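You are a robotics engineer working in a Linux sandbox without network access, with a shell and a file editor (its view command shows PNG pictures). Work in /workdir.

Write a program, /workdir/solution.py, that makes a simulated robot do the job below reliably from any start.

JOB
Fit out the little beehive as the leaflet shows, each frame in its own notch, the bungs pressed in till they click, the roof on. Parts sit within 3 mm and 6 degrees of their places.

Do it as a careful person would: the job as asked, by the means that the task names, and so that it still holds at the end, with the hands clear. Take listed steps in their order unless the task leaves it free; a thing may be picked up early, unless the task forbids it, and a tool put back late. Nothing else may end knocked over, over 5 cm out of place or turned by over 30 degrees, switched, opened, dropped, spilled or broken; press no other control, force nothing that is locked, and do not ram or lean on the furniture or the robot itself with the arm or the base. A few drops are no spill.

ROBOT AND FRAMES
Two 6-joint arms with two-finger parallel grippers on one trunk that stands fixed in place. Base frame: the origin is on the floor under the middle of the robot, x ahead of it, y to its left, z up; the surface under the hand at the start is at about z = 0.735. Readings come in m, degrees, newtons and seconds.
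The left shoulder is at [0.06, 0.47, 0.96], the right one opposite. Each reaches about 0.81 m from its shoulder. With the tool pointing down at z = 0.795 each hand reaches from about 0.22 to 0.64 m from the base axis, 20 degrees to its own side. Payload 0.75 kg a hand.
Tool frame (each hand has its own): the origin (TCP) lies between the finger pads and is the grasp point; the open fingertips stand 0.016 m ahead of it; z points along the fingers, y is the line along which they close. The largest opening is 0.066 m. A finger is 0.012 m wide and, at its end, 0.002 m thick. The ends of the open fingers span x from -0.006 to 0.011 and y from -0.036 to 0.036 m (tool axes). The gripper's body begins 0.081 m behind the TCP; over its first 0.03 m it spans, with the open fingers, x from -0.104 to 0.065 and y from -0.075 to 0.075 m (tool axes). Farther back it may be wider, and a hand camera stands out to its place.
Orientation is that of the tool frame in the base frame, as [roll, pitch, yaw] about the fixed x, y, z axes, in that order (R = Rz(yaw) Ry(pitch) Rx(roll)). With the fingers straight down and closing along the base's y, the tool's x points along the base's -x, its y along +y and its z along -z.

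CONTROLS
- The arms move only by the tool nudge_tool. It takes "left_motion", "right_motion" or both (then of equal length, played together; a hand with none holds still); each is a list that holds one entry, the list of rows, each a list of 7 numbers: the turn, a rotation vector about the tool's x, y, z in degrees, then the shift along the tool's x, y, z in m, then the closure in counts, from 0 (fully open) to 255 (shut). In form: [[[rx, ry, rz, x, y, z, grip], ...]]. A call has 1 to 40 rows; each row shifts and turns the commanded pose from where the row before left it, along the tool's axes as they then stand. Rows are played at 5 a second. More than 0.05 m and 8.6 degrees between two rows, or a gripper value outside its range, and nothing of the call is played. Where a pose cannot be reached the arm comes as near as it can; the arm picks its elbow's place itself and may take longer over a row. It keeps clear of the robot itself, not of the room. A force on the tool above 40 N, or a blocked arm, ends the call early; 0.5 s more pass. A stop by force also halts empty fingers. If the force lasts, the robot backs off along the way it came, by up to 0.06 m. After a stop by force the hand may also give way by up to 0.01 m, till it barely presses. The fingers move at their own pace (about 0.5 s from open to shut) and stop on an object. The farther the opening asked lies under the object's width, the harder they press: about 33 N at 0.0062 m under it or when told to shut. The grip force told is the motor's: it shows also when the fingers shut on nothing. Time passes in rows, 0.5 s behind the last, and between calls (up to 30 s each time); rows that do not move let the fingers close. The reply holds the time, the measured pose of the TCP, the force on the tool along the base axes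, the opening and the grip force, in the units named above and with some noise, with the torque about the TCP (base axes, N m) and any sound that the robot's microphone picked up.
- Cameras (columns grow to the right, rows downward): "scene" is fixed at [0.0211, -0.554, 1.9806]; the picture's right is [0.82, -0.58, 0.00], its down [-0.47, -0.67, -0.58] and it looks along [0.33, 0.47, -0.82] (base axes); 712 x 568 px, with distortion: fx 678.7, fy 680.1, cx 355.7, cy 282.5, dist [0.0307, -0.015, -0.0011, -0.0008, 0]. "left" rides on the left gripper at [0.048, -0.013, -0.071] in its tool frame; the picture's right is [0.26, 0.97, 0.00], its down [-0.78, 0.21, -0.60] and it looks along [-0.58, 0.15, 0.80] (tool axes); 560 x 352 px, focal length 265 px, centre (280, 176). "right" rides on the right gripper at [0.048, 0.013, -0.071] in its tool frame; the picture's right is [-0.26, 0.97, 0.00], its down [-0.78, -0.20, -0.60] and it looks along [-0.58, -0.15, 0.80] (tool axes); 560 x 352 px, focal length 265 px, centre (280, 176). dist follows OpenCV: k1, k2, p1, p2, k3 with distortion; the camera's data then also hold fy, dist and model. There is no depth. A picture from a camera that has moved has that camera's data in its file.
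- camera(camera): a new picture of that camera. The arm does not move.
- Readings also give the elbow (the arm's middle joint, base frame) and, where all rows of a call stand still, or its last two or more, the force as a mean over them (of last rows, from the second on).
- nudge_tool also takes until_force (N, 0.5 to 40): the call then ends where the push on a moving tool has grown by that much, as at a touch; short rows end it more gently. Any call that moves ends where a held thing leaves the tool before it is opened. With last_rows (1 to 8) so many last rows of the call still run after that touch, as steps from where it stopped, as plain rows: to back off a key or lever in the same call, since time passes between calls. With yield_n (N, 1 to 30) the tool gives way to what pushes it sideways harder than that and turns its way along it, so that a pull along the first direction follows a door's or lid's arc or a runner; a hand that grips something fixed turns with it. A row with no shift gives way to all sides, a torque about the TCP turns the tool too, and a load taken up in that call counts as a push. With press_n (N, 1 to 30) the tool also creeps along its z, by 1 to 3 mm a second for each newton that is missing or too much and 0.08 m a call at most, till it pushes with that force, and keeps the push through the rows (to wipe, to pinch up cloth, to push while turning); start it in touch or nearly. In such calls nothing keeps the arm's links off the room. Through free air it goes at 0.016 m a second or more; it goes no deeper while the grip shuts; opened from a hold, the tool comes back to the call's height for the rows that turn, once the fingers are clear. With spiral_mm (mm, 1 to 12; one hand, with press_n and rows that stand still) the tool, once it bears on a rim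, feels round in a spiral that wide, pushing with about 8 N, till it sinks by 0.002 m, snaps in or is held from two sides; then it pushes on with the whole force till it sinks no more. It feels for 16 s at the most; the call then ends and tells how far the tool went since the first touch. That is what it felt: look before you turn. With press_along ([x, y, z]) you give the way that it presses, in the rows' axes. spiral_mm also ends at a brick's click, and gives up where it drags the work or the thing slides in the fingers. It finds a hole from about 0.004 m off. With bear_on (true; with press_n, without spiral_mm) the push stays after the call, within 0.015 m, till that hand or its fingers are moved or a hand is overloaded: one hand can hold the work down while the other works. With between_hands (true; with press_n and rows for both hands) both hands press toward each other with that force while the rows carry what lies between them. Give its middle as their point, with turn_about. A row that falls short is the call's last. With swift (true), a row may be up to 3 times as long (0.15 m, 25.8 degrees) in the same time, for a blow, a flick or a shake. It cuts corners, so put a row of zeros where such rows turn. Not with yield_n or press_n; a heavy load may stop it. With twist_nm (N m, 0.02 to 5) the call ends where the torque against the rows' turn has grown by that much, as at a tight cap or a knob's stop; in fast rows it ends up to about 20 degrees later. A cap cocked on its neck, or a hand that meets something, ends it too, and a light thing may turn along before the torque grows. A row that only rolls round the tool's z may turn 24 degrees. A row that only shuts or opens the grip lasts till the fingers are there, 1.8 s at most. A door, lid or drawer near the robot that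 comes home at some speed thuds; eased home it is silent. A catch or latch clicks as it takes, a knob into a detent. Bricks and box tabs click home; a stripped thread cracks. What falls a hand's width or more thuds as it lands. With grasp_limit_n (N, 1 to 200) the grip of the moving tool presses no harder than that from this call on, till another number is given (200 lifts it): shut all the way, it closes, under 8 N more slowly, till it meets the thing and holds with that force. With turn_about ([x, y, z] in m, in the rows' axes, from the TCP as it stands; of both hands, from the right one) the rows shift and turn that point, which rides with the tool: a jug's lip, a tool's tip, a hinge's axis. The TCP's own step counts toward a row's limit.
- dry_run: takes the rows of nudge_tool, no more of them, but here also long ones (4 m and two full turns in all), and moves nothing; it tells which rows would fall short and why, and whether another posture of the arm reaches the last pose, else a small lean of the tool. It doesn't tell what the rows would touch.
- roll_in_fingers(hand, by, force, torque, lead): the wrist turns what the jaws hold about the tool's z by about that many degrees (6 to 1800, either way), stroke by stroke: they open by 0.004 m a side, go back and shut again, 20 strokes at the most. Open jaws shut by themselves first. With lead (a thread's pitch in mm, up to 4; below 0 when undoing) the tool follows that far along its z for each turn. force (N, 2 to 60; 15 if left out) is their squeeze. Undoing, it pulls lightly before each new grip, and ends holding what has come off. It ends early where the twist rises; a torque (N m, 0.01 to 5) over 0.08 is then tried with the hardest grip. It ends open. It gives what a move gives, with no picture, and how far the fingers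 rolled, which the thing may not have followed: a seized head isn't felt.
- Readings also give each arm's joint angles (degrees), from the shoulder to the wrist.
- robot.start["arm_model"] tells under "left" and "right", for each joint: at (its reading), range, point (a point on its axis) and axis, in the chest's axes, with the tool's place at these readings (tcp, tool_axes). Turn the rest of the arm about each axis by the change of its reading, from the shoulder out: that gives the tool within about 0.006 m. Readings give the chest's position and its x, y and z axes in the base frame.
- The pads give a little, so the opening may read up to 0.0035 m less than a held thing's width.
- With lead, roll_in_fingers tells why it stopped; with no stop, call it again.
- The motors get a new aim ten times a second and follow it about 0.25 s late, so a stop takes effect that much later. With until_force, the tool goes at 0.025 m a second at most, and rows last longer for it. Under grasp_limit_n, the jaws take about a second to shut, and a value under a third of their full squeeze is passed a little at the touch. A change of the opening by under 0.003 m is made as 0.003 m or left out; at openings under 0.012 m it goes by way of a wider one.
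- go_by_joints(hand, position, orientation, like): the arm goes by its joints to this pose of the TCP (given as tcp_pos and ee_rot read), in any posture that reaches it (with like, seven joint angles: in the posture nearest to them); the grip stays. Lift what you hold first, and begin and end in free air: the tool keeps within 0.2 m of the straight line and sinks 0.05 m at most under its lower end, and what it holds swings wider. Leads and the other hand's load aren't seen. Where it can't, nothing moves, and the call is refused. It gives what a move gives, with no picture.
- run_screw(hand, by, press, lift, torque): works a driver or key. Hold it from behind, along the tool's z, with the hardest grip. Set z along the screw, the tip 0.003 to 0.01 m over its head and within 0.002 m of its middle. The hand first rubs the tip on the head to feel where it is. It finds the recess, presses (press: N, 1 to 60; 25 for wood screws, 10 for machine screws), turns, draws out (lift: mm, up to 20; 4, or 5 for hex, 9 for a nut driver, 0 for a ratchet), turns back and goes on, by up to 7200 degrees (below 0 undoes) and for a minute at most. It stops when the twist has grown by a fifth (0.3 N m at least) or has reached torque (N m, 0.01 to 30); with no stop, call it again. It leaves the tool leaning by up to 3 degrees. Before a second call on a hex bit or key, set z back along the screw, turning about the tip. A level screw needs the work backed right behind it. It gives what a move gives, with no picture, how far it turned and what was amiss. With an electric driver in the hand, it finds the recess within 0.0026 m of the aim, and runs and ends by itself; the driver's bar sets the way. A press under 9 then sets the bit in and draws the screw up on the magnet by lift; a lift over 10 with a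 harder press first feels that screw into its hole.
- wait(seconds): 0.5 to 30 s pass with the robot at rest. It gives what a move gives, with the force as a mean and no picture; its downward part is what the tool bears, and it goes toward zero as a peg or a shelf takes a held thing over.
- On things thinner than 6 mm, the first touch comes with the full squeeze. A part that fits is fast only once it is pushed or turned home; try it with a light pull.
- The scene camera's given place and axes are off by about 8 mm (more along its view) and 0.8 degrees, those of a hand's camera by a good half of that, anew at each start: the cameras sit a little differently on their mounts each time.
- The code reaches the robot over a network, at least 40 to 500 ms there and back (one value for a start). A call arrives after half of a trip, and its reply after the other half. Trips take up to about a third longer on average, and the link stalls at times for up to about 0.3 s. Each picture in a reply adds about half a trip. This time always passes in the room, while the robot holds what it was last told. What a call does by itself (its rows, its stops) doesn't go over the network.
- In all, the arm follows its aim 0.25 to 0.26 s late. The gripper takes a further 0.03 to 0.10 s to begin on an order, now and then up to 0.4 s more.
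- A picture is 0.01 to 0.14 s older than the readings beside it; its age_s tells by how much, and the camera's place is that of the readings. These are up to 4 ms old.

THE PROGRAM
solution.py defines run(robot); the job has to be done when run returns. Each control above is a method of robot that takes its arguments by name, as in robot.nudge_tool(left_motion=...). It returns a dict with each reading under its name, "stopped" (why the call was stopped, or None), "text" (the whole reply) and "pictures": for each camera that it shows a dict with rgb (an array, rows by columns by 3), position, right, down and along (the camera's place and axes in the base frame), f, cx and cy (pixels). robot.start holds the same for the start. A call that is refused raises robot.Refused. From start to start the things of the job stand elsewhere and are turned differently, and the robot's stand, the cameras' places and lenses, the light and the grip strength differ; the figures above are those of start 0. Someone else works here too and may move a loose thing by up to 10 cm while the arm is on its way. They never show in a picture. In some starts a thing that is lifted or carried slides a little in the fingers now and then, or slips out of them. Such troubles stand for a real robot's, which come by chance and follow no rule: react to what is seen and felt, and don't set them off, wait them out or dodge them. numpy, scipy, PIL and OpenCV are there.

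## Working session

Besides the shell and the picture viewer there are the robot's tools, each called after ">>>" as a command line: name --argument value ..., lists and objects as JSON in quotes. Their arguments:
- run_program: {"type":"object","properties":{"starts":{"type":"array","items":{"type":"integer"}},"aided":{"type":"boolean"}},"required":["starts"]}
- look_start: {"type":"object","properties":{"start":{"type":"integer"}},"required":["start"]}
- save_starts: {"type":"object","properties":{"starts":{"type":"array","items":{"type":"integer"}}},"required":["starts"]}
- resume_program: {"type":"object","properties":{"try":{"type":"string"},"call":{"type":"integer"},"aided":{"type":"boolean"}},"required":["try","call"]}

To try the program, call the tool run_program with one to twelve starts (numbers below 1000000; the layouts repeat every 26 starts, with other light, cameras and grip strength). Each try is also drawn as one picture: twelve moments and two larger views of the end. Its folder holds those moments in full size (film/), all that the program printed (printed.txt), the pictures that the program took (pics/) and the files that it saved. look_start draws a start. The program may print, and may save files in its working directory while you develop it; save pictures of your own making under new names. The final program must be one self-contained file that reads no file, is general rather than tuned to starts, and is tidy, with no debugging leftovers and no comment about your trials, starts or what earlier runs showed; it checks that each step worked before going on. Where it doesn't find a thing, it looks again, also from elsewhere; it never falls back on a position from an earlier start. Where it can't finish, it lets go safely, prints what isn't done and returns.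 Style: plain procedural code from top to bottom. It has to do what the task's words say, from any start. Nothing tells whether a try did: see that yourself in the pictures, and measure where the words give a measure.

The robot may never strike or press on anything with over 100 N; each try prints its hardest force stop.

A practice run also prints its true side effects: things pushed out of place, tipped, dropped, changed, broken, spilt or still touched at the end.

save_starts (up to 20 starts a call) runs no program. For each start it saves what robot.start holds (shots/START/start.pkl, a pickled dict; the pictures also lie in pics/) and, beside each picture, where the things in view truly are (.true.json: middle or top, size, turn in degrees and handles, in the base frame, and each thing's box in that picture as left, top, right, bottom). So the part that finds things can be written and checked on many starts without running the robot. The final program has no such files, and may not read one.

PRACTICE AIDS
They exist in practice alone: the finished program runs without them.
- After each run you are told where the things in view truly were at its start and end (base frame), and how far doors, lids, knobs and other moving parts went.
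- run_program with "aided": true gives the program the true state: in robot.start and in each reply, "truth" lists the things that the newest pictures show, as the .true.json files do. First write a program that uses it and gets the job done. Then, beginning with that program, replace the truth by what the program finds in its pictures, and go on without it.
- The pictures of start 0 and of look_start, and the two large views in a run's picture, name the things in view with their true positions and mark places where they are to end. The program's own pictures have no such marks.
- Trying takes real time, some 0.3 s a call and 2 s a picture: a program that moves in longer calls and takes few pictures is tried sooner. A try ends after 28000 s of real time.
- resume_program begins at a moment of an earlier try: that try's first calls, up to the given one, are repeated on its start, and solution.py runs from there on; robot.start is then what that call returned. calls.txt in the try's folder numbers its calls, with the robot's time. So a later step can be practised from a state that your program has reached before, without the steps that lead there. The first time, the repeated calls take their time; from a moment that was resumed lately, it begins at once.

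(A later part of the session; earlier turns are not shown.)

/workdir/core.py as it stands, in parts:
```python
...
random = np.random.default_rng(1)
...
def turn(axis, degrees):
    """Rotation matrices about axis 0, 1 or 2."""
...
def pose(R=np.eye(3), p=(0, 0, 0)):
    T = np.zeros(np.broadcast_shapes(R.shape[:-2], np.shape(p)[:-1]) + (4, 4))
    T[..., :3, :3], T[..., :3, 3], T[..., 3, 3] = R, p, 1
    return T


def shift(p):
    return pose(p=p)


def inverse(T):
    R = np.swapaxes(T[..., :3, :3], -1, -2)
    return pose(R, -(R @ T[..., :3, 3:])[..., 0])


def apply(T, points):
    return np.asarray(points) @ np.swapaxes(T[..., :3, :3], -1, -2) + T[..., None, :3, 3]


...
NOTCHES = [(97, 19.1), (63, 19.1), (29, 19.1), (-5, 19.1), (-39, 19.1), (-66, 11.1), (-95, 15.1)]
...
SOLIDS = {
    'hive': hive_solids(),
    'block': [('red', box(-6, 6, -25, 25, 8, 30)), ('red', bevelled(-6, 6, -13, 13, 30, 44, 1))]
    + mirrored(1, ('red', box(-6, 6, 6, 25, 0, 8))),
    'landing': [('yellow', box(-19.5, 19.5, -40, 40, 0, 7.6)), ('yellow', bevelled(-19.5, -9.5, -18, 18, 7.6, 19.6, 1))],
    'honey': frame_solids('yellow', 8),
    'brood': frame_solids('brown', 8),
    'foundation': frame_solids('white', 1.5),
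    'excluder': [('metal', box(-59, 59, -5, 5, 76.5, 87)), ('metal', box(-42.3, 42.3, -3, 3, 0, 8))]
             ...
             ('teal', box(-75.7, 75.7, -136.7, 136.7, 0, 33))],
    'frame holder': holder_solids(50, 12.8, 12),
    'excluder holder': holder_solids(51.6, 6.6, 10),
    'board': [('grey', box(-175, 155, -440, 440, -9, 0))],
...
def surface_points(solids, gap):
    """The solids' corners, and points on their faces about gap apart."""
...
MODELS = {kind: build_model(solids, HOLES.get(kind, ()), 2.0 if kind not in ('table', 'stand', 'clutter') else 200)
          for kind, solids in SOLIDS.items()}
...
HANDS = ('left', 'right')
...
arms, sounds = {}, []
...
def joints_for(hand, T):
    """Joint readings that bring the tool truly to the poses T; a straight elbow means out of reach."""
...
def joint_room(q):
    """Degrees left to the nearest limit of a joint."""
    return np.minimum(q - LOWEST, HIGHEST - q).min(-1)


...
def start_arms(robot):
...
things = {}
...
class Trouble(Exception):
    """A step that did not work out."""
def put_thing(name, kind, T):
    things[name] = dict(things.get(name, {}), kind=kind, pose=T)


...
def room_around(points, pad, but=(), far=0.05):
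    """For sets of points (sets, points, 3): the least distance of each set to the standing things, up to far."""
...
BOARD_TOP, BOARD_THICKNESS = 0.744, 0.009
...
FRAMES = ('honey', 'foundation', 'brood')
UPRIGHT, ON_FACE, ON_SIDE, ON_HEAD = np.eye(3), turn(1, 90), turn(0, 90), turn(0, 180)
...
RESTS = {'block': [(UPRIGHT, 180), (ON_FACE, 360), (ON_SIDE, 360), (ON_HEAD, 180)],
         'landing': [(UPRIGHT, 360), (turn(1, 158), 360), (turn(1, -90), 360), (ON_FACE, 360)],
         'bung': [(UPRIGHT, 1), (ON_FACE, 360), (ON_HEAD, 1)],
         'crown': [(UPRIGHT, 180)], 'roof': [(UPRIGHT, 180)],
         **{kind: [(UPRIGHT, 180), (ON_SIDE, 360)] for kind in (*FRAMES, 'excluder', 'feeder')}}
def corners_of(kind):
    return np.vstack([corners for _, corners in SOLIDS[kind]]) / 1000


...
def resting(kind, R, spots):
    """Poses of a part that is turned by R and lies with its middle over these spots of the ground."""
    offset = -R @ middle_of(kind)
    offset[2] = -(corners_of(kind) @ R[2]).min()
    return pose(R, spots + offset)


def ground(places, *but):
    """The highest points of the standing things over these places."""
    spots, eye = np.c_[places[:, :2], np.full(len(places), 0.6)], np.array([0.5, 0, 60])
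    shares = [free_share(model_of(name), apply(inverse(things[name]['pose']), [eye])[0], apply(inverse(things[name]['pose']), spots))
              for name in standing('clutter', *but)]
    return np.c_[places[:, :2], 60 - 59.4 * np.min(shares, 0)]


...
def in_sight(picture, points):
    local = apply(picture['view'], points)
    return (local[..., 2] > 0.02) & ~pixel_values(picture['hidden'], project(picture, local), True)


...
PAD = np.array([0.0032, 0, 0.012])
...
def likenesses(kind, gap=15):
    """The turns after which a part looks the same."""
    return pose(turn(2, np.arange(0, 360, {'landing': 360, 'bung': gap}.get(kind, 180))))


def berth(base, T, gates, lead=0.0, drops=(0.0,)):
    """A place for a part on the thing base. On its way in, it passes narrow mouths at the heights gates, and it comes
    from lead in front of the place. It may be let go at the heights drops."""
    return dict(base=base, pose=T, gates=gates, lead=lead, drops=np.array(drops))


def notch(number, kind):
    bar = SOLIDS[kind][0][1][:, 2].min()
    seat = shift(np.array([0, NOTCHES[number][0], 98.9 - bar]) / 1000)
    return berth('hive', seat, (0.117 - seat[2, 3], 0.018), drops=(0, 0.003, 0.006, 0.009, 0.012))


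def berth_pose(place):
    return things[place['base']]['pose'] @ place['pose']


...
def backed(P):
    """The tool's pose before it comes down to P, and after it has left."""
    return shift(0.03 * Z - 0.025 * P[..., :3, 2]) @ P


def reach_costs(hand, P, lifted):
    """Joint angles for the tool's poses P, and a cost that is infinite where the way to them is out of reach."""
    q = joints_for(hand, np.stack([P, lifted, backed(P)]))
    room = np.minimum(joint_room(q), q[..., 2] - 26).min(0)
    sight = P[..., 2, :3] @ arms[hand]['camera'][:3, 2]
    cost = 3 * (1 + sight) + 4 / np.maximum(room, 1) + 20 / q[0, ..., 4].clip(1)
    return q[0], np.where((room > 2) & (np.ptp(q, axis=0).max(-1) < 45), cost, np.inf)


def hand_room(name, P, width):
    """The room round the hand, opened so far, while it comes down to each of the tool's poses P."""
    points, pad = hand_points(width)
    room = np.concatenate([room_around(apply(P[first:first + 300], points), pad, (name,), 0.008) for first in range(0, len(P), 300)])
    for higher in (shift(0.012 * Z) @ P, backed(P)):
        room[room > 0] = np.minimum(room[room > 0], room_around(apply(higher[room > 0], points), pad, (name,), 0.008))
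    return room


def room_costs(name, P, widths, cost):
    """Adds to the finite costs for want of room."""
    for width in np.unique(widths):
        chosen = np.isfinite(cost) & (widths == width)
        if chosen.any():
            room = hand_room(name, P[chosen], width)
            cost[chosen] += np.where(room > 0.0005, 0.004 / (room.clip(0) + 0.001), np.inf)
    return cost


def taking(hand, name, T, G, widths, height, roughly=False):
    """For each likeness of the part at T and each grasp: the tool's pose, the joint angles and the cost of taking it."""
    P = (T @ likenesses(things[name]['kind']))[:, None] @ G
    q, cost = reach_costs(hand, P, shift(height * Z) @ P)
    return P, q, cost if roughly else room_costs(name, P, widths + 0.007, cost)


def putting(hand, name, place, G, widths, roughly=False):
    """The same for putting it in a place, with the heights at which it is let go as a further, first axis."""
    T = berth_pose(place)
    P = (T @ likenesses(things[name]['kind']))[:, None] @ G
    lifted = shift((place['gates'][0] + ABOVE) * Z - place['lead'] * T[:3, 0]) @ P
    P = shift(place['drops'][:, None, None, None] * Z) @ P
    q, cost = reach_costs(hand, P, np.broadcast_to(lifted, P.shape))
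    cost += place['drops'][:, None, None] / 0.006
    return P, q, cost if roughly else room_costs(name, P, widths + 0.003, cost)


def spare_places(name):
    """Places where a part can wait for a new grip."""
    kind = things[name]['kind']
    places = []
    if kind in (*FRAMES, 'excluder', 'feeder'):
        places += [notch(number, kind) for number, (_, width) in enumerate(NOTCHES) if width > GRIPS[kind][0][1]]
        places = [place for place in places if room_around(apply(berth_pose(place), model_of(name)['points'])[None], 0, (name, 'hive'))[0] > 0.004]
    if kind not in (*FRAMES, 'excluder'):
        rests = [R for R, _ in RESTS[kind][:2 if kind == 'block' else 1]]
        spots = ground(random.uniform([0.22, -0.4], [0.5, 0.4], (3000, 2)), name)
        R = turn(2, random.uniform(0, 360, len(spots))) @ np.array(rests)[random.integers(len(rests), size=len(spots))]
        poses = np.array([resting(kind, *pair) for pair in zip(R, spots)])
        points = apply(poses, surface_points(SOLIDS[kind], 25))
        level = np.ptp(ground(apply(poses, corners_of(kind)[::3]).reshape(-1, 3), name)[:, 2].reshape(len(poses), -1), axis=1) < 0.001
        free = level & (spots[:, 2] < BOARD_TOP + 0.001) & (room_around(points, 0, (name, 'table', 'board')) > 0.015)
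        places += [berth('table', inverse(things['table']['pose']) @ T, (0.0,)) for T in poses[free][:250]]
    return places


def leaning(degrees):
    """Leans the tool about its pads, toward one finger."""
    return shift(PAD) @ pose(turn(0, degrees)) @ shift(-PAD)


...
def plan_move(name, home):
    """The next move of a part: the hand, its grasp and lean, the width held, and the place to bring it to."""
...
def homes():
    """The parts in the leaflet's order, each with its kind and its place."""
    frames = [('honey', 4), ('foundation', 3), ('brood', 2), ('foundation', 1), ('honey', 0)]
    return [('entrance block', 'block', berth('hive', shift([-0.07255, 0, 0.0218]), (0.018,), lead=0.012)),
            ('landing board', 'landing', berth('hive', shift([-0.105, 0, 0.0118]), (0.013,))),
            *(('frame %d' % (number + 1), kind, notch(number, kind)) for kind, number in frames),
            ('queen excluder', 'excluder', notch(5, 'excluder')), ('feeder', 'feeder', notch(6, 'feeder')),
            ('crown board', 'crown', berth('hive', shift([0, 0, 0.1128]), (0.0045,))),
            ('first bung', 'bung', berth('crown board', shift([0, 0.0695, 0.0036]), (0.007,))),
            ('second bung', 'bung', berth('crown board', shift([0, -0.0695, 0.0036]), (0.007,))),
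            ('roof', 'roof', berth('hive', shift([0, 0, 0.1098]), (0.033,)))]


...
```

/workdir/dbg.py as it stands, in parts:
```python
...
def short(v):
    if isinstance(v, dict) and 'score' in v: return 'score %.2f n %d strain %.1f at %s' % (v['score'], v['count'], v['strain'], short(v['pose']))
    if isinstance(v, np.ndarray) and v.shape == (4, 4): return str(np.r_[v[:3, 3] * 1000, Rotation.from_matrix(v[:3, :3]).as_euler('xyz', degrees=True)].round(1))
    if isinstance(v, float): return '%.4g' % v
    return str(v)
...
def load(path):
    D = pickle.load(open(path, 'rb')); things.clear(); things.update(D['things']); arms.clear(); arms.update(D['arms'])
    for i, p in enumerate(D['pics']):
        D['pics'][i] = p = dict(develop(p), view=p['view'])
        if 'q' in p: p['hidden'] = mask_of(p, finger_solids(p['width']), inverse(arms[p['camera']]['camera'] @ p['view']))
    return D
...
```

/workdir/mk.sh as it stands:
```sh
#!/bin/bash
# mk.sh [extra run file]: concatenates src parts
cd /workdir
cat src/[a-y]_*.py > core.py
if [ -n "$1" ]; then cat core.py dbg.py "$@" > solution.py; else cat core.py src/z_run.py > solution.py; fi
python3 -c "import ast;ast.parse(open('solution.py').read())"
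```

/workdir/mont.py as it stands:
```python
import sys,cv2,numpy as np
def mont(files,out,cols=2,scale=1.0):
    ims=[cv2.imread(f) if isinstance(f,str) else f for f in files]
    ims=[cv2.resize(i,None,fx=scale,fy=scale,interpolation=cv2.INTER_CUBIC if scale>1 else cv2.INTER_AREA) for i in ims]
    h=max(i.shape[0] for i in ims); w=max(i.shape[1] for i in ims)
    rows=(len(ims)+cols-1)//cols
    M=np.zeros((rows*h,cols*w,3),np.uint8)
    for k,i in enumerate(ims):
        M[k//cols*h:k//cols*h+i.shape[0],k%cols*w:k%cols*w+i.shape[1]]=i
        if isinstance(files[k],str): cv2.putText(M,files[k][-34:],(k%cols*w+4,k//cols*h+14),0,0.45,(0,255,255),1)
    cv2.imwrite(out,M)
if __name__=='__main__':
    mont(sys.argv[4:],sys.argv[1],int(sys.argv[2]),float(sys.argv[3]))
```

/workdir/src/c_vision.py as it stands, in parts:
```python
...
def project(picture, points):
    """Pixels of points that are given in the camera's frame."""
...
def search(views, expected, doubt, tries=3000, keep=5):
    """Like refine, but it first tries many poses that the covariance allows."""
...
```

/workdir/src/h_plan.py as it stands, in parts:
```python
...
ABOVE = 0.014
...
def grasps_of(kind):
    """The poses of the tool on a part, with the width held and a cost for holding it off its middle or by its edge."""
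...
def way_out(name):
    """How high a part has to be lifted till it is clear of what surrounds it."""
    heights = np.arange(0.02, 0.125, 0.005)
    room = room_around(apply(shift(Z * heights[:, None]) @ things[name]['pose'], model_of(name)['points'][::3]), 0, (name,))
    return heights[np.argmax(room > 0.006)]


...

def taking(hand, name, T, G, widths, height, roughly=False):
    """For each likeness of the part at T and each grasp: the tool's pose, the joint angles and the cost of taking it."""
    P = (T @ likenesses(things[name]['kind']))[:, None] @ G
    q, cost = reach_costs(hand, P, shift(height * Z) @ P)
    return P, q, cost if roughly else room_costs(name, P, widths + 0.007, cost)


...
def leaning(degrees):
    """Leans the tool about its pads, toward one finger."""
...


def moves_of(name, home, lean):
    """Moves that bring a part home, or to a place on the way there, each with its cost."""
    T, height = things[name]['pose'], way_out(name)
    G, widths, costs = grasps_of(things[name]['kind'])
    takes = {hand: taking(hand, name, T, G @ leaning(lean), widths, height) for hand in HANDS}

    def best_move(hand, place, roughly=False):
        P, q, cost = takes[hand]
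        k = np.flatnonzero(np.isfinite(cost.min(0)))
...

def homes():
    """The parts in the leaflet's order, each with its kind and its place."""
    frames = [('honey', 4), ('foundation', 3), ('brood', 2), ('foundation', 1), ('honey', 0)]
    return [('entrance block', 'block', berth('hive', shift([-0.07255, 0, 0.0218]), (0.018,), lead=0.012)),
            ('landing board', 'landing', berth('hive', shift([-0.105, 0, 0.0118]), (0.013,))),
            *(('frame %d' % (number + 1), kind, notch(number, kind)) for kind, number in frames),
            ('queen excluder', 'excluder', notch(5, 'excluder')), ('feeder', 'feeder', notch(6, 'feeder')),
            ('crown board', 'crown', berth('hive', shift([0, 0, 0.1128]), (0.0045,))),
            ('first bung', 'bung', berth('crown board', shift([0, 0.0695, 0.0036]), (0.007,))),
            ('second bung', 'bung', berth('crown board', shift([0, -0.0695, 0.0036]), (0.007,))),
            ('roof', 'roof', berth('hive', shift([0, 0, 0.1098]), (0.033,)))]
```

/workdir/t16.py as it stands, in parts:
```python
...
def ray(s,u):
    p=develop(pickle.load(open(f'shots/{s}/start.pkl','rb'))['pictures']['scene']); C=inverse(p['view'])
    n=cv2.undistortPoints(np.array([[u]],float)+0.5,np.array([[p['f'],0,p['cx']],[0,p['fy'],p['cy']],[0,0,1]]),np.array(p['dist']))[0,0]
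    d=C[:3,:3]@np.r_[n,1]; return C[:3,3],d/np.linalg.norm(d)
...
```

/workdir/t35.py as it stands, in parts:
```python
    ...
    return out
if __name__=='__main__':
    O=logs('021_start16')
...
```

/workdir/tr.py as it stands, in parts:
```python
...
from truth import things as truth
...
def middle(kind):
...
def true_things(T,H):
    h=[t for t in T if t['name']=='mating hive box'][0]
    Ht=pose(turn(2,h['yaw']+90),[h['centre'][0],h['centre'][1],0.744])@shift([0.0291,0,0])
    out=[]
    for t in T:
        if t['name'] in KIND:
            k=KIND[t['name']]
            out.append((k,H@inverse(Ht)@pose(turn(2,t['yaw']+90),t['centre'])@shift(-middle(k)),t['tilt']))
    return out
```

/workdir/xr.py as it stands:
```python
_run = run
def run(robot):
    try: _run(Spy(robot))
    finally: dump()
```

```bash
cd /workdir && cat > t44.py <<'E'
import re,sys,glob,numpy as np
np.set_printoptions(precision=1,suppress=True,linewidth=200)
for d in sys.argv[1:]:
    import os
    f=d+'/notes.txt' if os.path.exists(d+'/notes.txt') else d+'/printed.txt'
    L=open(f).read().split('\n'); prev=''; first=[]; hov=[]; tries=[]; n=0
    for i,l in enumerate(L):
        if ' held ' in l:
            v=np.array(re.search(r'\[([-\d. e]+)\] width',l).group(1).split(),float)
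            if 'closed' in L[i-1] or 'closed' in L[i-2]: first.append(v); nxt=True
            elif nxt:
                nxt=False
                if np.abs(v[:3]).max()>1.2 or np.abs(v[3:]).max()>1.5: print('  slide?',l[:110])
        if l.startswith('   lower'): hov.append(np.array(re.sub('[rof]','',l[9:].split('|')[0].split('(')[0]).split(),float))
        if ' gate 0.018 ' in l: n+=1
        if ' seated ' in l: tries.append(n); n=0
    print(d,'carries',len(first),'gate tries',tries)
    if hov: hov=np.array(hov); print('  hover err rms',np.sqrt((hov[:,[0,1,3]]**2).mean(0)),'max',np.abs(hov[:,[0,1,3]]).max(0))
    if first: print('  first held rms',np.sqrt((np.array(first)**2).mean(0)),'max',np.abs(first).max(0))
E
python3 t44.py runs/032_*; grep -il "slip" runs/*/printed.txt runs/*/calls.txt; grep -h "STOP" runs/032_*/printed.txt | cut -c1-200 | head -20
```

```text
  slide? [109 376s] held entrance block score 0.78 n 100 [-0.7 -0.1  1.4  0.4 -0.1 -0.1] width 25.0
  slide? [191 553s] held frame 5 score 0.76 n 214 [-1.5  0.2 -0.9 -1.4  4.5 -2.3] width 17.2
runs/032_start1 carries 8 gate tries [0, 1, 0, 5]
  hover err rms [4.7 2.7 1.1] max [10.4  7.4  2.5]
  first held rms [0.8 0.2 1.3 0.5 1.3 0.3] max [1.7 0.5 3.3 0.9 2.7 0.8]
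  slide? [335 640s] held frame 5 score 0.86 n 196 [-1.9 -0.  -1.8 -0.1 -0.2 -0. ] width 17.1
runs/032_start2/printed.txt
runs/032_start4/printed.txt
[546 980s] STOP stopped in row 5 (left hand): the held thing left the tool; the commanded pose is now the measured one []
[921 1656s] STOP stopped in row 11 (left hand): the held thing left the tool; the commanded pose is now the measured one []
[1033 1868s] STOP stopped in row 8 (left hand): the force on the tool passed its limit at 40 N (the readings are from after the stop); the commanded pose is now the measured one []Traceback (most recent call last):
  File "/workdir/t44.py", line 9, in <module>
    v=np.array(re.search(r'\[([-\d. e]+)\] width',l).group(1).split(),float)
               ^^^^^^^^^^^^^^^^^^^^^^^^^^^^^^^^^^^^^^^^^^^
AttributeError: 'NoneType' object has no attribute 'group'
```

```bash
cd /workdir && sed -i "s/if ' held ' in l:/if '] held ' in l:/" t44.py && python3 t44.py runs/032_*; grep -B6 -A12 "left the tool" runs/032_start2/printed.txt runs/032_start4/printed.txt | cut -c1-250
```

```text
  slide? [109 376s] held entrance block score 0.78 n 100 [-0.7 -0.1  1.4  0.4 -0.1 -0.1] width 25.0
  slide? [191 553s] held frame 5 score 0.76 n 214 [-1.5  0.2 -0.9 -1.4  4.5 -2.3] width 17.2
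runs/032_start1 carries 8 gate tries [0, 1, 0, 5]
  hover err rms [4.7 2.7 1.1] max [10.4  7.4  2.5]
  first held rms [0.8 0.2 1.3 0.5 1.3 0.3] max [1.7 0.5 3.3 0.9 2.7 0.8]
  slide? [335 640s] held frame 5 score 0.86 n 196 [-1.9 -0.  -1.8 -0.1 -0.2 -0. ] width 17.1
runs/032_start2 carries 31 gate tries [1, 0, 1, 1, 3, 1, 1, 1, 1, 1, 1, 6, 1, 1, 2]
  hover err rms [1.2 1.  0.7] max [3.4 2.8 4.3]
  first held rms [1.6 0.6 1.5 2.1 1.3 2.2] max [4.3 1.5 4.  4.9 2.9 5.3]
  slide? [196 476s] held frame 5 score 0.69 n 230 [ 6.1  1.2  0.6 -0.8  1.8 -0.5] width 17.2
runs/032_start3 carries 19 gate tries [1, 0, 1, 1, 1, 1, 1, 1, 1]
  hover err rms [1.  0.8 0.7] max [2.7 2.4 2. ]
  first held rms [1.1 0.3 0.8 0.7 1.6 0.9] max [3.8 0.9 1.9 2.  5.  2.6]
  slide? [398 899s] held frame 4 score 0.93 n 200 [-1.4  0.8  0.5 -3.  -0.  -2.4] width 16.8
  slide? [995 1787s] held frame 1 score 0.90 n 200 [-1.9  0.   0.8 -0.   0.3 -0. ] width 17.1
runs/032_start4 carries 40 gate tries [1, 0, 1, 1, 1, 1, 2, 1, 1, 1, 1, 1, 1, 7, 2, 1, 3, 1, 2, 5]
  hover err rms [2.  1.3 0.8] max [12.   3.8  3.1]
  first held rms [1.4 0.6 1.7 2.1 0.9 1.6] max [4.  1.3 4.8 5.3 3.  4.7]
runs/032_start7 carries 32 gate tries [2, 0, 1, 1, 1, 1, 2, 1, 1, 2, 1, 1, 1, 1, 1, 2]
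  hover err rms [1.1 1.  0.5] max [5.5 3.  1.3]
  first held rms [1.  0.2 1.4 0.9 1.6 0.4] max [2.3 0.7 4.1 2.3 3.9 1.2]
  slide? [115 345s] held landing board score 0.85 n 188 [ 0.1 -0.1 -0.2 -0.5  2.4 -0.3] width 34.7
runs/032_start9 carries 10 gate tries [1, 0, 1, 1]
  hover err rms [0.8 0.9 0.8] max [2.1 2.1 2.9]
  first held rms [2.1 1.4 1.9 1.6 2.2 1.8] max [5.5 4.3 3.9 4.2 5.3 4.3]
runs/032_start2/printed.txt-[531 937s] CHECKPOINT
runs/032_start2/printed.txt-[535 954s] confirm frame 3 score 0.83 n 269 strain 4.5 at [623.  387.6 744.7   2.1  -0.1  -0.6]
runs/032_start2/printed.txt-[535 954s] PLAN frame 3 left 3.942 0 [ 608.   384.6  829.4 -177.6  -30.1   -1.8] True
runs/032_start2/printed.txt-[538 969s] before frame 3 score 0.76 n 209 strain 0.7 at [622.6 387.  744.6   1.5  -0.2  -0.5] [-0.4 -0.5 -0.  -0.6 -0.1  0.1] opening 0.04
runs/032_start2/printed.txt-   lower 3.4 0.0 -10.3 r0.6 o0 f3 | 1.3 0.8 -7.4 r0.1 o0 f3 | -0.9 -0.0 -5.7 r0.5 o1 f4 | 0.1 -0.1 -3.7 r0.5 o0 f3 | -0.1 -0.3 -1.9 r0.5 o0 f3 | -0.0 -0.4 -0.7 r0.5 o0 f4 (6)
runs/032_start2/printed.txt-[545 977s] closed 0.017 0.018
runs/032_start2/printed.txt:[546 980s] STOP stopped in row 5 (left hand): the held thing left the tool; the commanded pose is now the measured one []
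runs/032_start2/printed.txt-Trying again: the left arm was stopped while lifting.
runs/032_start2/printed.txt-[546 980s] TROUBLE the left arm was stopped while lifting
runs/032_start2/printed.txt-The frame 3 slipped out of the fingers.
runs/032_start2/printed.txt-[552 995s] spot frame 3 2 score 0.87 n 466 strain 0.3 at [624.9 386.1 743.4   0.9  -0.6  -0.4]
runs/032_start2/printed.txt-[552 995s] PLAN frame 3 left 4.037 0 [ 609.2  384.9  829.2 -179.   -30.6   -0.9] True
runs/032_start2/printed.txt-[555 1007s] before frame 3 score 0.71 n 312 strain 4.1 at [623.6 384.1 744.3  -0.3  -0.7  -0.4] [-1.3 -2.  -0.3 -1.2 -0.1 -0. ] opening 0.04
runs/032_start2/printed.txt-   lower -1.0 0.3 -12.8 r0.2 o0 f2 | 0.9 0.1 -8.6 r0.2 o0 f3 | 0.8 0.3 -4.9 r0.2 o0 f3 | 1.4 0.1 -2.1 r0.2 o0 f3 | 1.1 -0.8 0.4 r0.2 o0 f2 (5)
runs/032_start2/printed.txt-[561 1014s] closed 0.0169 0.018
runs/032_start2/printed.txt-[563 1016s] held frame 3 score 0.86 n 229 [-1.5  0.3  1.3  0.8  0.1  0. ] width 16.9
runs/032_start2/printed.txt-[565 1023s] held frame 3 score 0.88 n 253 [-1.5  0.6 -0.1 -4.9  1.7 -3.2] width 16.9
runs/032_start2/printed.txt-[565 1023s] base score 0.83 n 830 strain 0.4 [ 0.6  0.4 -0.1  0.  -0.1  0.1]
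runs/032_start2/printed.txt-Trying again: the frame 3 has slid in the fingers.
--
runs/032_start4/printed.txt-[909 1637s] confirm frame 1 score 0.92 n 207 strain 2.0 at [581.7  87.9 773.8   2.1  -0.   -0.5]
runs/032_start4/printed.txt-[909 1637s] MISS frame 1 [0.16 1.47 1.86] 2.108
runs/032_start4/printed.txt-[909 1637s] PLAN frame 1 left 6.52 10 [ 572.8   84.7  861.  -177.6  -30.    -1.7] True
runs/032_start4/printed.txt-[911 1642s] before frame 1 score 0.93 n 126 strain 0.1 at [581.4  88.1 773.4   2.    0.   -0.5] [-0.3  0.2 -0.4 -0.1  0.1 -0. ] opening 0.025
runs/032_start4/printed.txt-   lower 0.5 -0.3 -14.6 r0.5 o0 f3 | 1.0 -0.5 -9.4 r0.3 o0 f3 | 0.4 0.3 -7.5 r0.4 o1 f4 | 0.5 0.3 -4.2 r0.3 o0 f3 | 0.3 -0.4 -1.5 r0.2 o0 f3 | -0.2 -0.2 -1.2 r0.3 o1 f3 | -0.8 0.0 -0.9 r0.4 o2 f4 | -0.4 0.3 1.2 r0.6 o2 f8 
runs/032_start4/printed.txt-[920 1653s] closed 0.0186 0.018
runs/032_start4/printed.txt:[921 1656s] STOP stopped in row 11 (left hand): the held thing left the tool; the commanded pose is now the measured one []
runs/032_start4/printed.txt-Trying again: the left arm was stopped while lifting.
runs/032_start4/printed.txt-[921 1656s] TROUBLE the left arm was stopped while lifting
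runs/032_start4/printed.txt-The frame 1 slipped out of the fingers.
runs/032_start4/printed.txt-[927 1678s] spot frame 1 2 score 0.84 n 297 strain 2.5 at [ 580.    88.   773.4   -1.4   -0.1 -180. ]
runs/032_start4/printed.txt-[927 1678s] MISS frame 1 [-1.46  2.08  1.5 ] 1.47
runs/032_start4/printed.txt-[927 1678s] PLAN frame 1 left 9.921 10 [571.9  85.8 864.1 178.5  24.9 179.4] True
runs/032_start4/printed.txt-[929 1688s] before frame 1 score 0.83 n 229 strain 0.9 at [580.4  86.9 773.   -0.9   0.3 180. ] [-0.4  1.1 -0.4  0.5  0.4 -0.1] opening 0.025
runs/032_start4/printed.txt-   lower -0.0 -0.3 -15.2 r0.3 o0 f4 | -0.6 -0.0 -10.7 r0.2 o0 f3 | -0.3 -0.2 -7.3 r0.2 o0 f4 | 0.2 -0.7 -4.5 r0.3 o0 f3 | 0.3 -0.7 -2.3 r0.5 o0 f2 | 0.3 -0.1 -1.3 r0.4 o0 f2 | 0.1 -0.4 -0.4 r0.4 o1 f2 (7)
runs/032_start4/printed.txt-[937 1698s] closed 0.018 0.018
runs/032_start4/printed.txt-[939 1703s] held frame 1 score 0.91 n 174 [ 0.1 -1.2  0.3 -5.3 -0.8  3.3] width 17.1
runs/032_start4/printed.txt-[941 1706s] held frame 1 score 0.91 n 170 [ 0.9  0.  -0.5  0.  -0.1 -0. ] width 17.1
runs/032_start4/printed.txt-[941 1706s] base score 0.78 n 346 strain 3.9 [-0.8  0.7 -0.5 -0.1  0.2  0.4]
```

```bash
cd /workdir && grep -A32 "PLAN frame 5" runs/032_start1/printed.txt | cut -c1-330 | head -90
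```

```text
[169 511s] PLAN frame 5 left 3.925 0 [ 617.4  364.1  828.  -178.6  -40.2   -0.2] True
[172 525s] before frame 5 score 0.90 n 219 strain 1.8 at [627.2 364.8 745.9   0.4   0.4   0.3] [-0.6 -0.9  1.1 -0.7  0.6 -0.3] opening 0.04
   lower 0.5 -0.5 -13.0 r0.3 o0 f3 | 2.2 0.9 -8.1 r0.5 o0 f3 | 0.7 0.7 -5.4 r0.8 o0 f3 | 0.2 0.1 -4.1 r0.9 o0 f3 | 0.4 -1.0 -1.1 r0.9 o0 f4 | -1.3 -0.6 -0.2 r0.9 o1 f3 (6)
[179 535s] closed 0.0172 0.018
[181 537s] held frame 5 score 0.73 n 209 [-1.  -0.5 -0.3  0.6  1.5 -0.8] width 17.2
[183 544s] held frame 5 score 0.72 n 208 [ 0.1  0.  -0.2 -0.1  0.  -0. ] width 17.2
[183 544s] base score 0.87 n 804 strain 0.8 [ 0.8 -0.4 -0.3 -0.  -0.1 -0.1]
   lower -0.7 -1.9 -11.0 r0.6 o0 f-3 | -1.2 -0.8 -8.0 r0.7 o0 f-3 | -0.2 -1.2 -0.9 r0.9 o0 f3 | 0.8 0.2 -1.2 r0.8 o2 f-0 | 0.8 0.2 -1.2 r0.8 o3 f-2 | 0.6 0.5 -1.3 r0.7 o5 f-1 | -0.1 1.3 -0.4 r0.4 o5 f2 (7)
[191 553s] held frame 5 score 0.76 n 214 [-1.5  0.2 -0.9 -1.4  4.5 -2.3] width 17.2
[191 553s] base score 0.87 n 802 strain 1.1 [ 0.4 -0.3 -0.6 -0.  -0.1 -0.2]
[191 553s] gate 0.0891 0.08911
   lower 5.8 -5.0 -14.5 r0.5 o0 f6 | 5.0 -6.2 3.1 r2.3 o0 f2 (2)
[195 559s] held frame 5 score 0.76 n 214 [ 0.8 -0.3 -0.5  0.  -1.7  0. ] width 17.2
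[195 559s] base score 0.37 n 880 strain 4.5 [ 1.6  1.8  0.8  0.3 -0.1 -0. ]
[195 559s] gate 0.0891 0.085
   lower -10.4 -7.4 -39.2 r2.5 o0 f17 | -10.5 -7.2 -39.2 r2.5 o4 f14 (2)
[198 564s] held frame 5 score 0.57 n 216 [-0.3  0.4 -0.7  0.5 -1.6 -2. ] width 17.2
[198 564s] base score 0.16 n 785 strain 0.4 [-0.4  0.5 -0.1  0.1  0.1 -0.1]
[198 564s] gate 0.018 0.05358
   lower -5.3 -2.0 -38.6 r1.7 o0 f22 | -2.3 -0.7 -22.9 r0.7 o0 f21 | -2.3 -0.6 -23.0 r0.8 o4 f21 (3)
[203 572s] held frame 5 score 0.61 n 215 [ 0.9  1.2  0.7 -1.1 -4.2  0.3] width 13.7
[203 572s] base score 0.17 n 777 strain 0.2 [-0.4 -0.4 -0.2 -0.1  0.  -0. ]
[203 572s] gate 0.018 0.03982
   lower 5.6 6.0 -16.6 r0.8 o0 f24 | 5.1 6.0 -13.3 r1.0 o1 f25 | 4.8 6.1 -12.5 r1.0 o4 f22 (3)
[208 578s] held frame 5 score 0.55 n 241 [ 1.4  0.5  4.8  1.2 -0.9 -0.2] width 13.3
[208 578s] base score 0.21 n 678 strain 0.4 [-0.1 -0.2 -0.4 -0.1 -0.   0.1]
[208 578s] gate 0.018 0.02398
   lower 5.1 1.0 -2.3 r1.4 o0 f19 | 5.0 1.1 -2.2 r1.3 o1 f21 | 4.0 1.4 -0.8 r1.1 o1 f22 | 3.0 1.8 -0.9 r0.9 o3 f21 (4)
[214 586s] held frame 5 score 0.71 n 247 [ 1.6  1.3  2.5  0.9  5.1 -6.1] width 13.3
[214 586s] base score 0.20 n 596 strain 0.4 [ 0.5 -0.5  0.1 -0.1 -0.1 -0.1]
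[214 586s] gate 0.018 0.01821
   lower 9.5 1.8 0.1 r2.3 o0 f12 (1)
[217 591s] held frame 5 score 0.64 n 223 [-0.2 -0.5  0.1  0.   0.1  0.5] width 13.3
```

```bash
cd /workdir && cp -r src v/src_bak3 && python3 - <<'E'
import re
def sub(f,a,b,n=1):
    s=open('src/'+f).read(); assert s.count(a)>=1,(f,a); open('src/'+f,'w').write(s.replace(a,b) if n==0 else s.replace(a,b,n))
# planner
sub('h_plan.py','''    return dict(base=base, pose=T, gates=gates, lead=lead, drops=np.array(drops))''','''    return dict(base=base, pose=T, gates=gates, lead=lead, drops=np.array(drops))''')
sub('h_plan.py','98.9 - bar]) / 1000)','100.2 - bar]) / 1000)')
sub('h_plan.py','(0.117 - seat[2, 3], 0.018), drops=(0, 0.003, 0.006, 0.009, 0.012))','(0.117 - seat[2, 3], 0.0168), drops=(0, 0.004, 0.007, 0.01))')
sub('h_plan.py','''def reach_costs(hand, P, lifted):
    """Joint angles for the tool's poses P, and a cost that is infinite where the way to them is out of reach."""
    q = joints_for(hand, np.stack([P, lifted, backed(P)]))
    room = np.minimum(joint_room(q), q[..., 2] - 26).min(0)
    sight = P[..., 2, :3] @ arms[hand]['camera'][:3, 2]
    cost = 3 * (1 + sight) + 4 / np.maximum(room, 1) + 20 / q[0, ..., 4].clip(1)
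    return q[0], np.where((room > 2) & (np.ptp(q, axis=0).max(-1) < 45), cost, np.inf)''',
'''def reach_costs(hand, P, lifted, caution):
    """Joint angles for the tool's poses P, and a cost that is infinite where the way to them is out of reach.
    Caution (0 to 1) leaves a margin for a part that sits otherwise in the fingers than planned."""
    q = joints_for(hand, np.stack([P, lifted, backed(P)]))
    room = np.minimum(joint_room(q) - 3 * caution, q[..., 2] - 21 - 12 * caution).min(0)
    sight = P[..., 2, :3] @ arms[hand]['camera'][:3, 2]
    cost = 3 * (1 + sight) + 8 / np.maximum(room + 3, 3) + 20 / q[0, ..., 4].clip(1)
    return q[0], np.where((room > 0) & (np.ptp(q, axis=0).max(-1) < 60 - 15 * caution), cost, np.inf)''')
sub('h_plan.py','''        room[room > 0] = np.minimum(room[room > 0], room_around(apply(higher[room > 0], points), pad, (name,), 0.008))''',
'''        near = room > -0.002
        room[near] = np.minimum(room[near], room_around(apply(higher[near], points), pad, (name,), 0.008))''')
sub('h_plan.py','def room_costs(name, P, widths, cost):','def room_costs(name, P, widths, cost, caution):')
sub('h_plan.py','''            room = hand_room(name, P[chosen], width)
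            cost[chosen] += np.where(room > 0.0005, 0.004 / (room.clip(0) + 0.001), np.inf)''',
'''            room = hand_room(name, P[chosen], width) + 0.0015 - 0.003 * caution
            cost[chosen] += np.where(room > 0, 0.004 / (room.clip(0) + 0.0015), np.inf)''')
sub('h_plan.py','''    q, cost = reach_costs(hand, P, shift(height * Z) @ P)
    return P, q, cost if roughly else room_costs(name, P, widths + 0.007, cost)''','''    q, cost = reach_costs(hand, P, shift(height * Z) @ P, 0.6)
    return P, q, cost if roughly else room_costs(name, P, widths + 0.007, cost, 0.6)''')
sub('h_plan.py','def putting(hand, name, place, G, widths, roughly=False):','def putting(hand, name, place, G, widths, roughly=False, caution=1):')
sub('h_plan.py','np.broadcast_to(lifted, P.shape))','np.broadcast_to(lifted, P.shape), caution)')
sub('h_plan.py','room_costs(name, P, widths + 0.003, cost)','room_costs(name, P, widths + 0.003, cost, caution)')
s=open('src/h_plan.py').read()
a=s.index('def spare_places'); b=s.index('def leaning')
s=s[:a]+'''def spare_places(name):
    """Places where a part can wait for a new grip: free spots of the table, or notches for the one that cannot stand."""
    kind = things[name]['kind']
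    if kind == 'excluder':
        places = [notch(number, kind) for number in range(len(NOTCHES))]
        return [place for place in places if room_around(apply(berth_pose(place), MODELS[kind]['points'])[None], 0, (name, 'hive'))[0] > 0.004]
    rests = np.array([R for R, _ in RESTS[kind][:2 if kind == 'block' else 1]])
    spots = ground(random.uniform([0.22, -0.4], [0.5, 0.4], (3000, 2)) * np.c_[np.ones(3000), random.uniform(0.2, 1, 3000)], name)
    R = turn(2, random.uniform(0, 360, len(spots))) @ rests[random.integers(len(rests), size=len(spots))]
    poses = np.array([resting(kind, *pair) for pair in zip(R, spots)])
    points = apply(poses, surface_points(SOLIDS[kind], 25))
    level = np.ptp(ground(apply(poses, corners_of(kind)[::3]).reshape(-1, 3), name)[:, 2].reshape(len(poses), -1), axis=1) < 0.001
    free = level & (spots[:, 2] < BOARD_TOP + 0.001) & (room_around(points, 0, (name, 'table', 'board')) > 0.015)
    return [berth('table', inverse(things['table']['pose']) @ T, (0.006,)) for T in poses[free][:120]]


'''+s[b:]
open('src/h_plan.py','w').write(s)
sub('h_plan.py',"shift([0, 0.0695, 0.0036]), (0.007,))","shift([0, 0.0695, 0.0036]), (0.012,), drops=(0.004,))")
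sub('h_plan.py',"shift([0, -0.0695, 0.0036]), (0.007,))","shift([0, -0.0695, 0.0036]), (0.012,), drops=(0.004,))")
E
cat > t30.py <<'E'
import sys
exec(open('core.py').read()); exec(open('dbg.py').read())
from tr import true_things, truth, middle
COST=[0]
def note(*a):
    if a[0]=='PLAN': COST[0]=a[3]; COST[1:]=[a[4]]
def setup(s):
    things.clear(); start_arms(type('R',(),dict(start=pickle.load(open(f'shots/{s}/start.pkl','rb')))))
    T=truth(s); h=[t for t in T if t['name']=='mating hive box'][0]
    H=pose(turn(2,h['yaw']+90),[h['centre'][0]+0.029,h['centre'][1],0.744])
    for n in ('hive','board','table'): put_thing(n,n,H)
    put_thing('leaflet', 'leaflet', H @ pose(turn(1, 32), [0.17, 0, -BOARD_THICKNESS])); put_thing('stand','stand',np.eye(4))
    for y in (187,239,291,343,395): put_thing('h%d'%y,'frame holder',H@shift([0.078,y/1000,0]))
    put_thing('he','excluder holder',H@shift([-0.1,-0.185,0]))
    tt=[t for t in true_things(T,H) if t[0] not in FRAMES]+[(k,H@shift([0.078,y/1000,0]),0) for k,y in zip(np.random.default_rng(s).permutation(['foundation','foundation','honey','honey','brood']),(187,239,291,343,395))]
    for name,kind,home in homes():
        i=[k for k,t in enumerate(tt) if t[0]==kind][0]; _,U,tilt=tt.pop(i)
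        if tilt>60: U=resting(kind,U[:3,:3]@ON_FACE,ground(apply(U,[middle(kind)]))[0])
        elif tilt>0: U=resting(kind,U[:3,:3],np.r_[apply(U,[middle(kind)])[0,:2],0.744])
        put_thing(name,kind,U)
    return H
if __name__=='__main__':
  for s in map(int,sys.argv[1:]):
    H=setup(s); out=[]; t0=time.time()
    for name,kind,home in homes():
        o=name.split()[-1][:3] if 'board' not in name else name[:3]
        for leg in range(3):
            try: m=plan_move(name,home)
            except Trouble: o+=' FAIL'; break
            G,place,hand=m['grasp'],m['place'],m['hand']
            c=putting(hand,name,place,G[None],np.array([m['width']]))[2]; d,l,_=np.unravel_index(c.argmin(),c.shape)
            things[name]['pose']=berth_pose(place)@likenesses(kind)[l]; E=things[name]['pose']@G
            if COST[0]>7 or leg or COST[1]: o+=' %s%.0f(t%.0f%s o%.0f%s%s)'%(hand[0].upper(),COST[0],np.degrees(np.arccos(-E[2,2])),'u' if E[2,0]>0 else 'd',np.hypot(*apply(G,[PAD])[0,:2])*1000,' d%d'%(1000*place['drops'][d]) if d else '',' LEAN%d'%COST[1] if COST[1] else '')
            if place is home: break
        things[name]['pose']=berth_pose(home)
        if ' ' in o: out.append(o)
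    print(s,'hy %.3f'%H[1,3],'%.0fs'%(time.time()-t0),'|'.join(out),flush=True)
E
./mk.sh xr.py; export OMP_NUM_THREADS=1 OPENBLAS_NUM_THREADS=1; (timeout 550 python3 t30.py 0 1 2 3 4 > v/a.txt 2>&1 & timeout 550 python3 t30.py 23 13 9 15 6 > v/b.txt 2>&1; wait); cat v/a.txt v/b.txt
```

```text
0 hy 0.114 19s blo FAIL|lan R7(t20u o14) L4(t15u o14)|bun L3(t35u o0)|roo L3(t50u o0)
1 hy 0.065 15s blo L5(t20u o2)|bun L3(t35u o0)|roo R11(t60u o36)
2 hy -0.002 13s 5 R4(t30u o6)|4 L7(t50u o0 d4)
3 hy -0.035 31s 5 R3(t30u o0)|4 R4(t40u o0)|3 L8(t45u o18 d7)|cro R5(t30u o6)
4 hy 0.015 18s 5 R4(t45u o0)|bun L4(t40u o0)
23 hy -0.085 41s 5 R3(t25u o0)|4 R3(t30u o0)|3 R4(t30u o6)|2 L8(t55u o12 d10)|1 L9(t40u o18 d10)|cro R4(t25u o0)
13 hy -0.062 31s 5 R3(t25u o0)|4 R3(t30u o0)|3 L9(t55u o12 d10)|cro R4(t25u o0)
9 hy 0.006 6s 5 L9(t55u o18 d10)|bun R7(t45u o0)
15 hy 0.027 13s 5 L8(t45u o18 d7)|bun L3(t35u o0)
6 hy 0.015 23s blo R9(t45d o2)|lan R7(t15d o14)|5 R4(t45u o0)|bun L3(t35u o0)|roo R7(t20u o0 LEAN5) L4(t55u o0)
```

```bash
cd /workdir && python3 - <<'E'
def sub(f,a,b,n=1):
    s=open('src/'+f).read(); assert s.count(a)>=1,(f,a); open('src/'+f,'w').write(s.replace(a,b) if n==0 else s.replace(a,b,n))
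s=open('src/h_plan.py').read()
a=s.index('def taking'); b=s.index('def spare_places')
s=s[:a]+'''def taking(hand, name, T, G, widths, height, caution, roughly=False):
    """For each likeness of the part at T and each grasp: the tool's pose, the joint angles and the cost of taking it."""
    P = (T @ likenesses(things[name]['kind']))[:, None] @ G
    q, cost = reach_costs(hand, P, shift(height * Z) @ P, 0.6 * caution)
    return P, q, cost if roughly else room_costs(name, P, widths + 0.007, cost, 0.6)


def putting(hand, name, place, G, widths, caution, roughly=False):
    """The same for putting it in a place, with the heights at which it is let go as a further, first axis."""
    T = berth_pose(place)
    P = (T @ likenesses(things[name]['kind']))[:, None] @ G
    lifted = shift((place['gates'][0] + ABOVE) * Z - place['lead'] * T[:3, 0]) @ P
    P = shift(place['drops'][:, None, None, None] * Z) @ P
    q, cost = reach_costs(hand, P, np.broadcast_to(lifted, P.shape), caution)
    cost += (place['drops'] - place['drops'][0])[:, None, None] / 0.006
    return P, q, cost if roughly else room_costs(name, P, widths + 0.003, cost, caution)


'''+s[b:]
a=s.index('def moves_of'); b=s.index('def homes')
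s=s[:a]+'''def moves_of(name, home, caution, lean):
    """Moves that bring a part home, or to a place on the way there, each with its cost."""
    T, height = things[name]['pose'], way_out(name)
    G, widths, costs = grasps_of(things[name]['kind'])
    takes = {hand: taking(hand, name, T, G @ leaning(lean), widths, height, caution) for hand in HANDS}

    def best_move(hand, place, roughly=False):
        P, q, cost = takes[hand]
        k = np.flatnonzero(np.isfinite(cost.min(0)))
        _, end_q, end_cost = putting(hand, name, place, G[k], widths[k], caution, roughly)
        total = costs[k] + cost[:, None, k] + end_cost.min(0) + np.abs(q[:, None, k] - end_q[0])[..., 3:].sum(-1) / 200
        if not np.isfinite(total).any():
            return np.inf, None
        like, _, best = np.unravel_index(total.argmin(), total.shape)
        grasp = likenesses(things[name]['kind'])[like] @ G[k[best]]
        return total.min(), dict(hand=hand, grasp=grasp, lean=leaning(lean), width=widths[k[best]], place=place)

    def onward(hand, place, roughly=False):
        k = np.flatnonzero(np.isfinite(ends[hand]))
        cost = taking(hand, name, berth_pose(place), G[k], widths[k], place['gates'][0] + ABOVE, caution, roughly)[2]
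        return (ends[hand][k] + cost).min(initial=np.inf)

    moves = [best_move(hand, home) for hand in HANDS]
    if min(cost for cost, _ in moves) > 12 and any(np.isfinite(cost).any() for _, _, cost in takes.values()):
        ends = {hand: costs + putting(hand, name, home, G, widths, caution)[2].min((0, 1)) for hand in HANDS}
        places = spare_places(name)
        rough = [min(best_move(hand, place, True)[0] for hand in HANDS) + min(onward(hand, place, True) for hand in HANDS) for place in places]
        for number in np.argsort(rough)[:min(15, np.isfinite(rough).sum())]:
            cost, move = min((best_move(hand, places[number]) for hand in HANDS), key=lambda one: one[0])
            moves.append((cost + min(onward(hand, places[number]) for hand in HANDS) + 2, move))
    return moves


def plan_move(name, home):
    """The next move of a part: the hand, its grasp and lean, the width held, and the place to bring it to."""
    for caution, leans in ((1, [0]), (0.6, [0]), (0.6, [5, -5]), (0.6, [10, -10]), (0.3, [0, 15, -15])):
        cost, move = min((one for lean in leans for one in moves_of(name, home, caution, lean)), key=lambda one: one[0])
        if np.isfinite(cost):
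            note('PLAN', name, move['hand'], cost, (caution, leans[0]), things[name]['pose'] @ move['grasp'], move['place'] is home)  #D
            return move
    raise Trouble('no grip on the %s leads to its place' % name)


'''+s[b:]
open('src/h_plan.py','w').write(s)
E
sed -i "s/np.array(\[m\['width'\]\]))\[2\]/np.array([m['width']]),0.3)[2]/; s/if COST\[0\]>7 or leg or COST\[1\]:/if COST[0]>7 or leg or COST[1]!=(1,0):/; s/' LEAN%d'%COST\[1\] if COST\[1\] else ''/' C%g LEAN%d'%COST[1] if COST[1]!=(1,0) else ''/" t30.py
./mk.sh xr.py; export OMP_NUM_THREADS=1 OPENBLAS_NUM_THREADS=1; (timeout 570 python3 t30.py 0 1 2 3 4 5 6 7 8 9 10 11 12 > v/a.txt 2>&1 & timeout 570 python3 t30.py 13 14 15 16 17 18 19 20 21 22 23 24 25 > v/b.txt 2>&1; wait); cat v/a.txt v/b.txt
```

```text
0 hy 0.114 17s blo FAIL|lan R9(t20u o14) L4(t15u o14)|bun R7(t30u o0) L3(t35u o0)|roo R8(t35u o0) L3(t50u o0)
1 hy 0.065 13s blo R9(t35u o0) L5(t20u o2)|bun L3(t35u o0)|roo R11(t60u o36)
2 hy -0.002 11s 5 L7(t25u o0) R4(t30u o6)|4 L7(t50u o0 d4)
3 hy -0.035 24s 5 L7(t25u o0) R3(t30u o0)|4 L8(t20u o0) R4(t40u o0)|3 L8(t45u o18 d4)|cro L9(t15u o0) R5(t30u o6)
4 hy 0.015 15s 5 L8(t25u o0) R4(t45u o0)|bun L3(t40u o0)
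5 hy 0.015 11s 5 L9(t55u o12 d10)|bun L3(t40u o0)
6 hy 0.015 20s blo R9(t45d o2)|lan R7(t15d o14)|5 L8(t25u o0) R4(t45u o0)|bun L3(t35u o0)|roo R8(t25u o0 C0.6 LEAN5) R4(t55u o6)
7 hy -0.035 22s 5 L7(t25u o0) R3(t30u o0)|4 L8(t25u o0) R4(t40u o0)|cro L9(t15u o0) R4(t35u o6)|roo R8(t45u o12)
8 hy 0.015 16s blo R8(t65u o1)|5 L8(t25u o0) R4(t45u o0)|bun L3(t35u o0)
9 hy 0.006 6s 5 L9(t55u o18 d10)
10 hy 0.015 16s 5 L8(t25u o0) R4(t45u o0)|4 L7(t50u o0 d4)|bun R7(t35u o0) L3(t35u o0)
11 hy 0.015 12s blo R10(t10u o0) R5(t25u o1)|5 L9(t55u o12 d10)|bun L3(t35u o0)
12 hy 0.015 11s 5 L9(t55u o12 d10)|bun L3(t35u o0)
13 hy -0.062 23s 5 L7(t25u o0) R3(t25u o0)|4 L8(t30u o0) R3(t30u o0)|3 L9(t55u o12 d10)|cro L7(t20u o0) R4(t30u o0)
14 hy 0.065 10s bun L3(t35u o0)|roo R9(t65u o24)
15 hy 0.027 11s 5 L8(t45u o18 d4)|bun L3(t35u o0)
16 hy 0.015 10s 5 L9(t55u o12 d10)|bun L3(t40u o0)
17 hy 0.015 10s 5 L9(t55u o12 d10)|bun R12(t55d o0) L3(t35u o0)
18 hy 0.015 11s 5 L9(t55u o12 d10)|bun L3(t40u o0)
19 hy 0.015 17s 5 L8(t20u o0) R5(t45u o0)|bun L3(t35u o0)|roo R11(t15u o12 C0.6 LEAN0) R4(t60u o6)
20 hy -0.035 24s 5 L7(t25u o0) R3(t30u o0)|4 L8(t25u o0) R4(t40u o0)|cro L12(t25u o0) R7(t35d o0)
21 hy 0.065 12s blo R9(t25u o0) L6(t20u o2)|bun L3(t35u o0)|roo R9(t65u o24)
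22 hy 0.015 6s lan R9(t10u o14)|5 L9(t55u o12 d10)
23 hy -0.085 30s 5 L8(t30u o6) R3(t25u o0)|4 L7(t25u o0) R3(t30u o0)|3 L8(t30u o0) R3(t35u o0)|2 L8(t55u o12 d10)|1 L9(t40u o18 d4)|cro L8(t20u o0) R4(t25u o0)
24 hy 0.015 11s blo R10(t25d o2)|5 L8(t20u o0) R5(t45u o0)
25 hy 0.015 10s 5 L9(t55u o12 d10)|bun L3(t35u o0)
```

```bash
cd /workdir && cat > t45.py <<'E'
exec(open('t30.py').read().split("if __name__")[0])
setup(0); name,kind,home=homes()[0]
T=things[name]['pose']; print(short(T))
G,w,c=grasps_of('block'); ang=np.degrees(np.arctan2(G[:,0,2],-G[:,2,2])); pad=apply(G,[PAD])[:,0]*1000
for h in HANDS:
    P,q,cost=taking(h,name,T,G,w,0.02,1); k=np.flatnonzero(np.isfinite(cost.min(0)))
    print(h,'take',[(int(w[i]*1000),tuple(pad[i].round(1)),round(ang[i])) for i in k][:70])
    for cau in (1,0.6):
        e=putting(h,name,home,G,w,cau)[2].min((0,1)); k=np.flatnonzero(np.isfinite(e)); print(h,'home',cau,sorted(set((int(w[i]*1000),round(ang[i])) for i in k)))
E
python3 t45.py | sed 's/np.float64//g' | cut -c1-1500
```

```text
[ 426.6 -351.7  741.   -42.    90.     0. ]
left take []
left home 1 [(26, -65), (26, -60), (26, -55), (26, -50), (26, -45), (26, -40), (26, -35), (26, -30), (26, -25), (26, -20), (26, 25), (26, 30), (26, 35), (26, 40), (26, 45), (26, 50), (26, 55), (26, 60), (26, 65), (26, 70), (26, 75), (26, 80)]
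left home 0.6 [(26, -65), (26, -60), (26, -55), (26, -50), (26, -45), (26, -40), (26, -35), (26, -30), (26, -25), (26, -20), (26, 20), (26, 25), (26, 30), (26, 35), (26, 40), (26, 45), (26, 50), (26, 55), (26, 60), (26, 65), (26, 70), (26, 75), (26, 80), (26, 85)]
right take []
right home 1 []
right home 0.6 []<sys>:0: UserWarning: Gimbal lock detected. Setting third angle to zero since it is not possible to uniquely determine all angles.
```

```bash
cd /workdir && cat > t46.py <<'E'
exec(open('t30.py').read().split("if __name__")[0])
from mont import mont
ims=[]
for s in (0,8,17,20,5,21):
    D=load('runs/019_start%d/log.pkl'%s)
    for what in (['entrance block'] if s not in (17,21) else ['feed hole bung'] if s==17 else ['landing board']):
        t=[t for t in truth(s) if t['name']==what]; t=max(t,key=lambda t:t['tilt']); c=np.array(t['centre']); print(s,t['centre'],t['yaw'],t['tilt'])
        h=[t for t in truth(s) if t['name']=='mating hive box'][0]
        c=c-np.r_[h['centre'][0]+0.029,h['centre'][1],0]+np.r_[things['hive']['pose'][:2,3],0]
        ps=[p for p in D['pics'] if 'q' in p and in_sight(p,c[None])[0]]
        ps=sorted(ps,key=lambda p:np.linalg.norm(apply(p['view'],[c])))[:2]
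        for p in ps[:1]:
            u=project(p,apply(p['view'],[c]))[0].astype(int); im=np.pad(p['rgb'][...,::-1],((80,80),(80,80),(0,0)))
            ims.append(cv2.resize(im[u[1]:u[1]+160,u[0]:u[0]+160],None,fx=2.5,fy=2.5,interpolation=cv2.INTER_CUBIC))
mont(ims,'v/m.png',3)
E
python3 t46.py
```

```text
0 [0.443, -0.337, 0.747] -48.0 100
8 [0.475, -0.464, 0.741] 1.0 90
17 [0.36, -0.104, 0.749] -105.0 91
20 [0.478, -0.482, 0.763] 76.0 17
5 [0.47, -0.43, 0.763] 121.0 17
21 [0.376, -0.382, 0.752] -1.0 23
```

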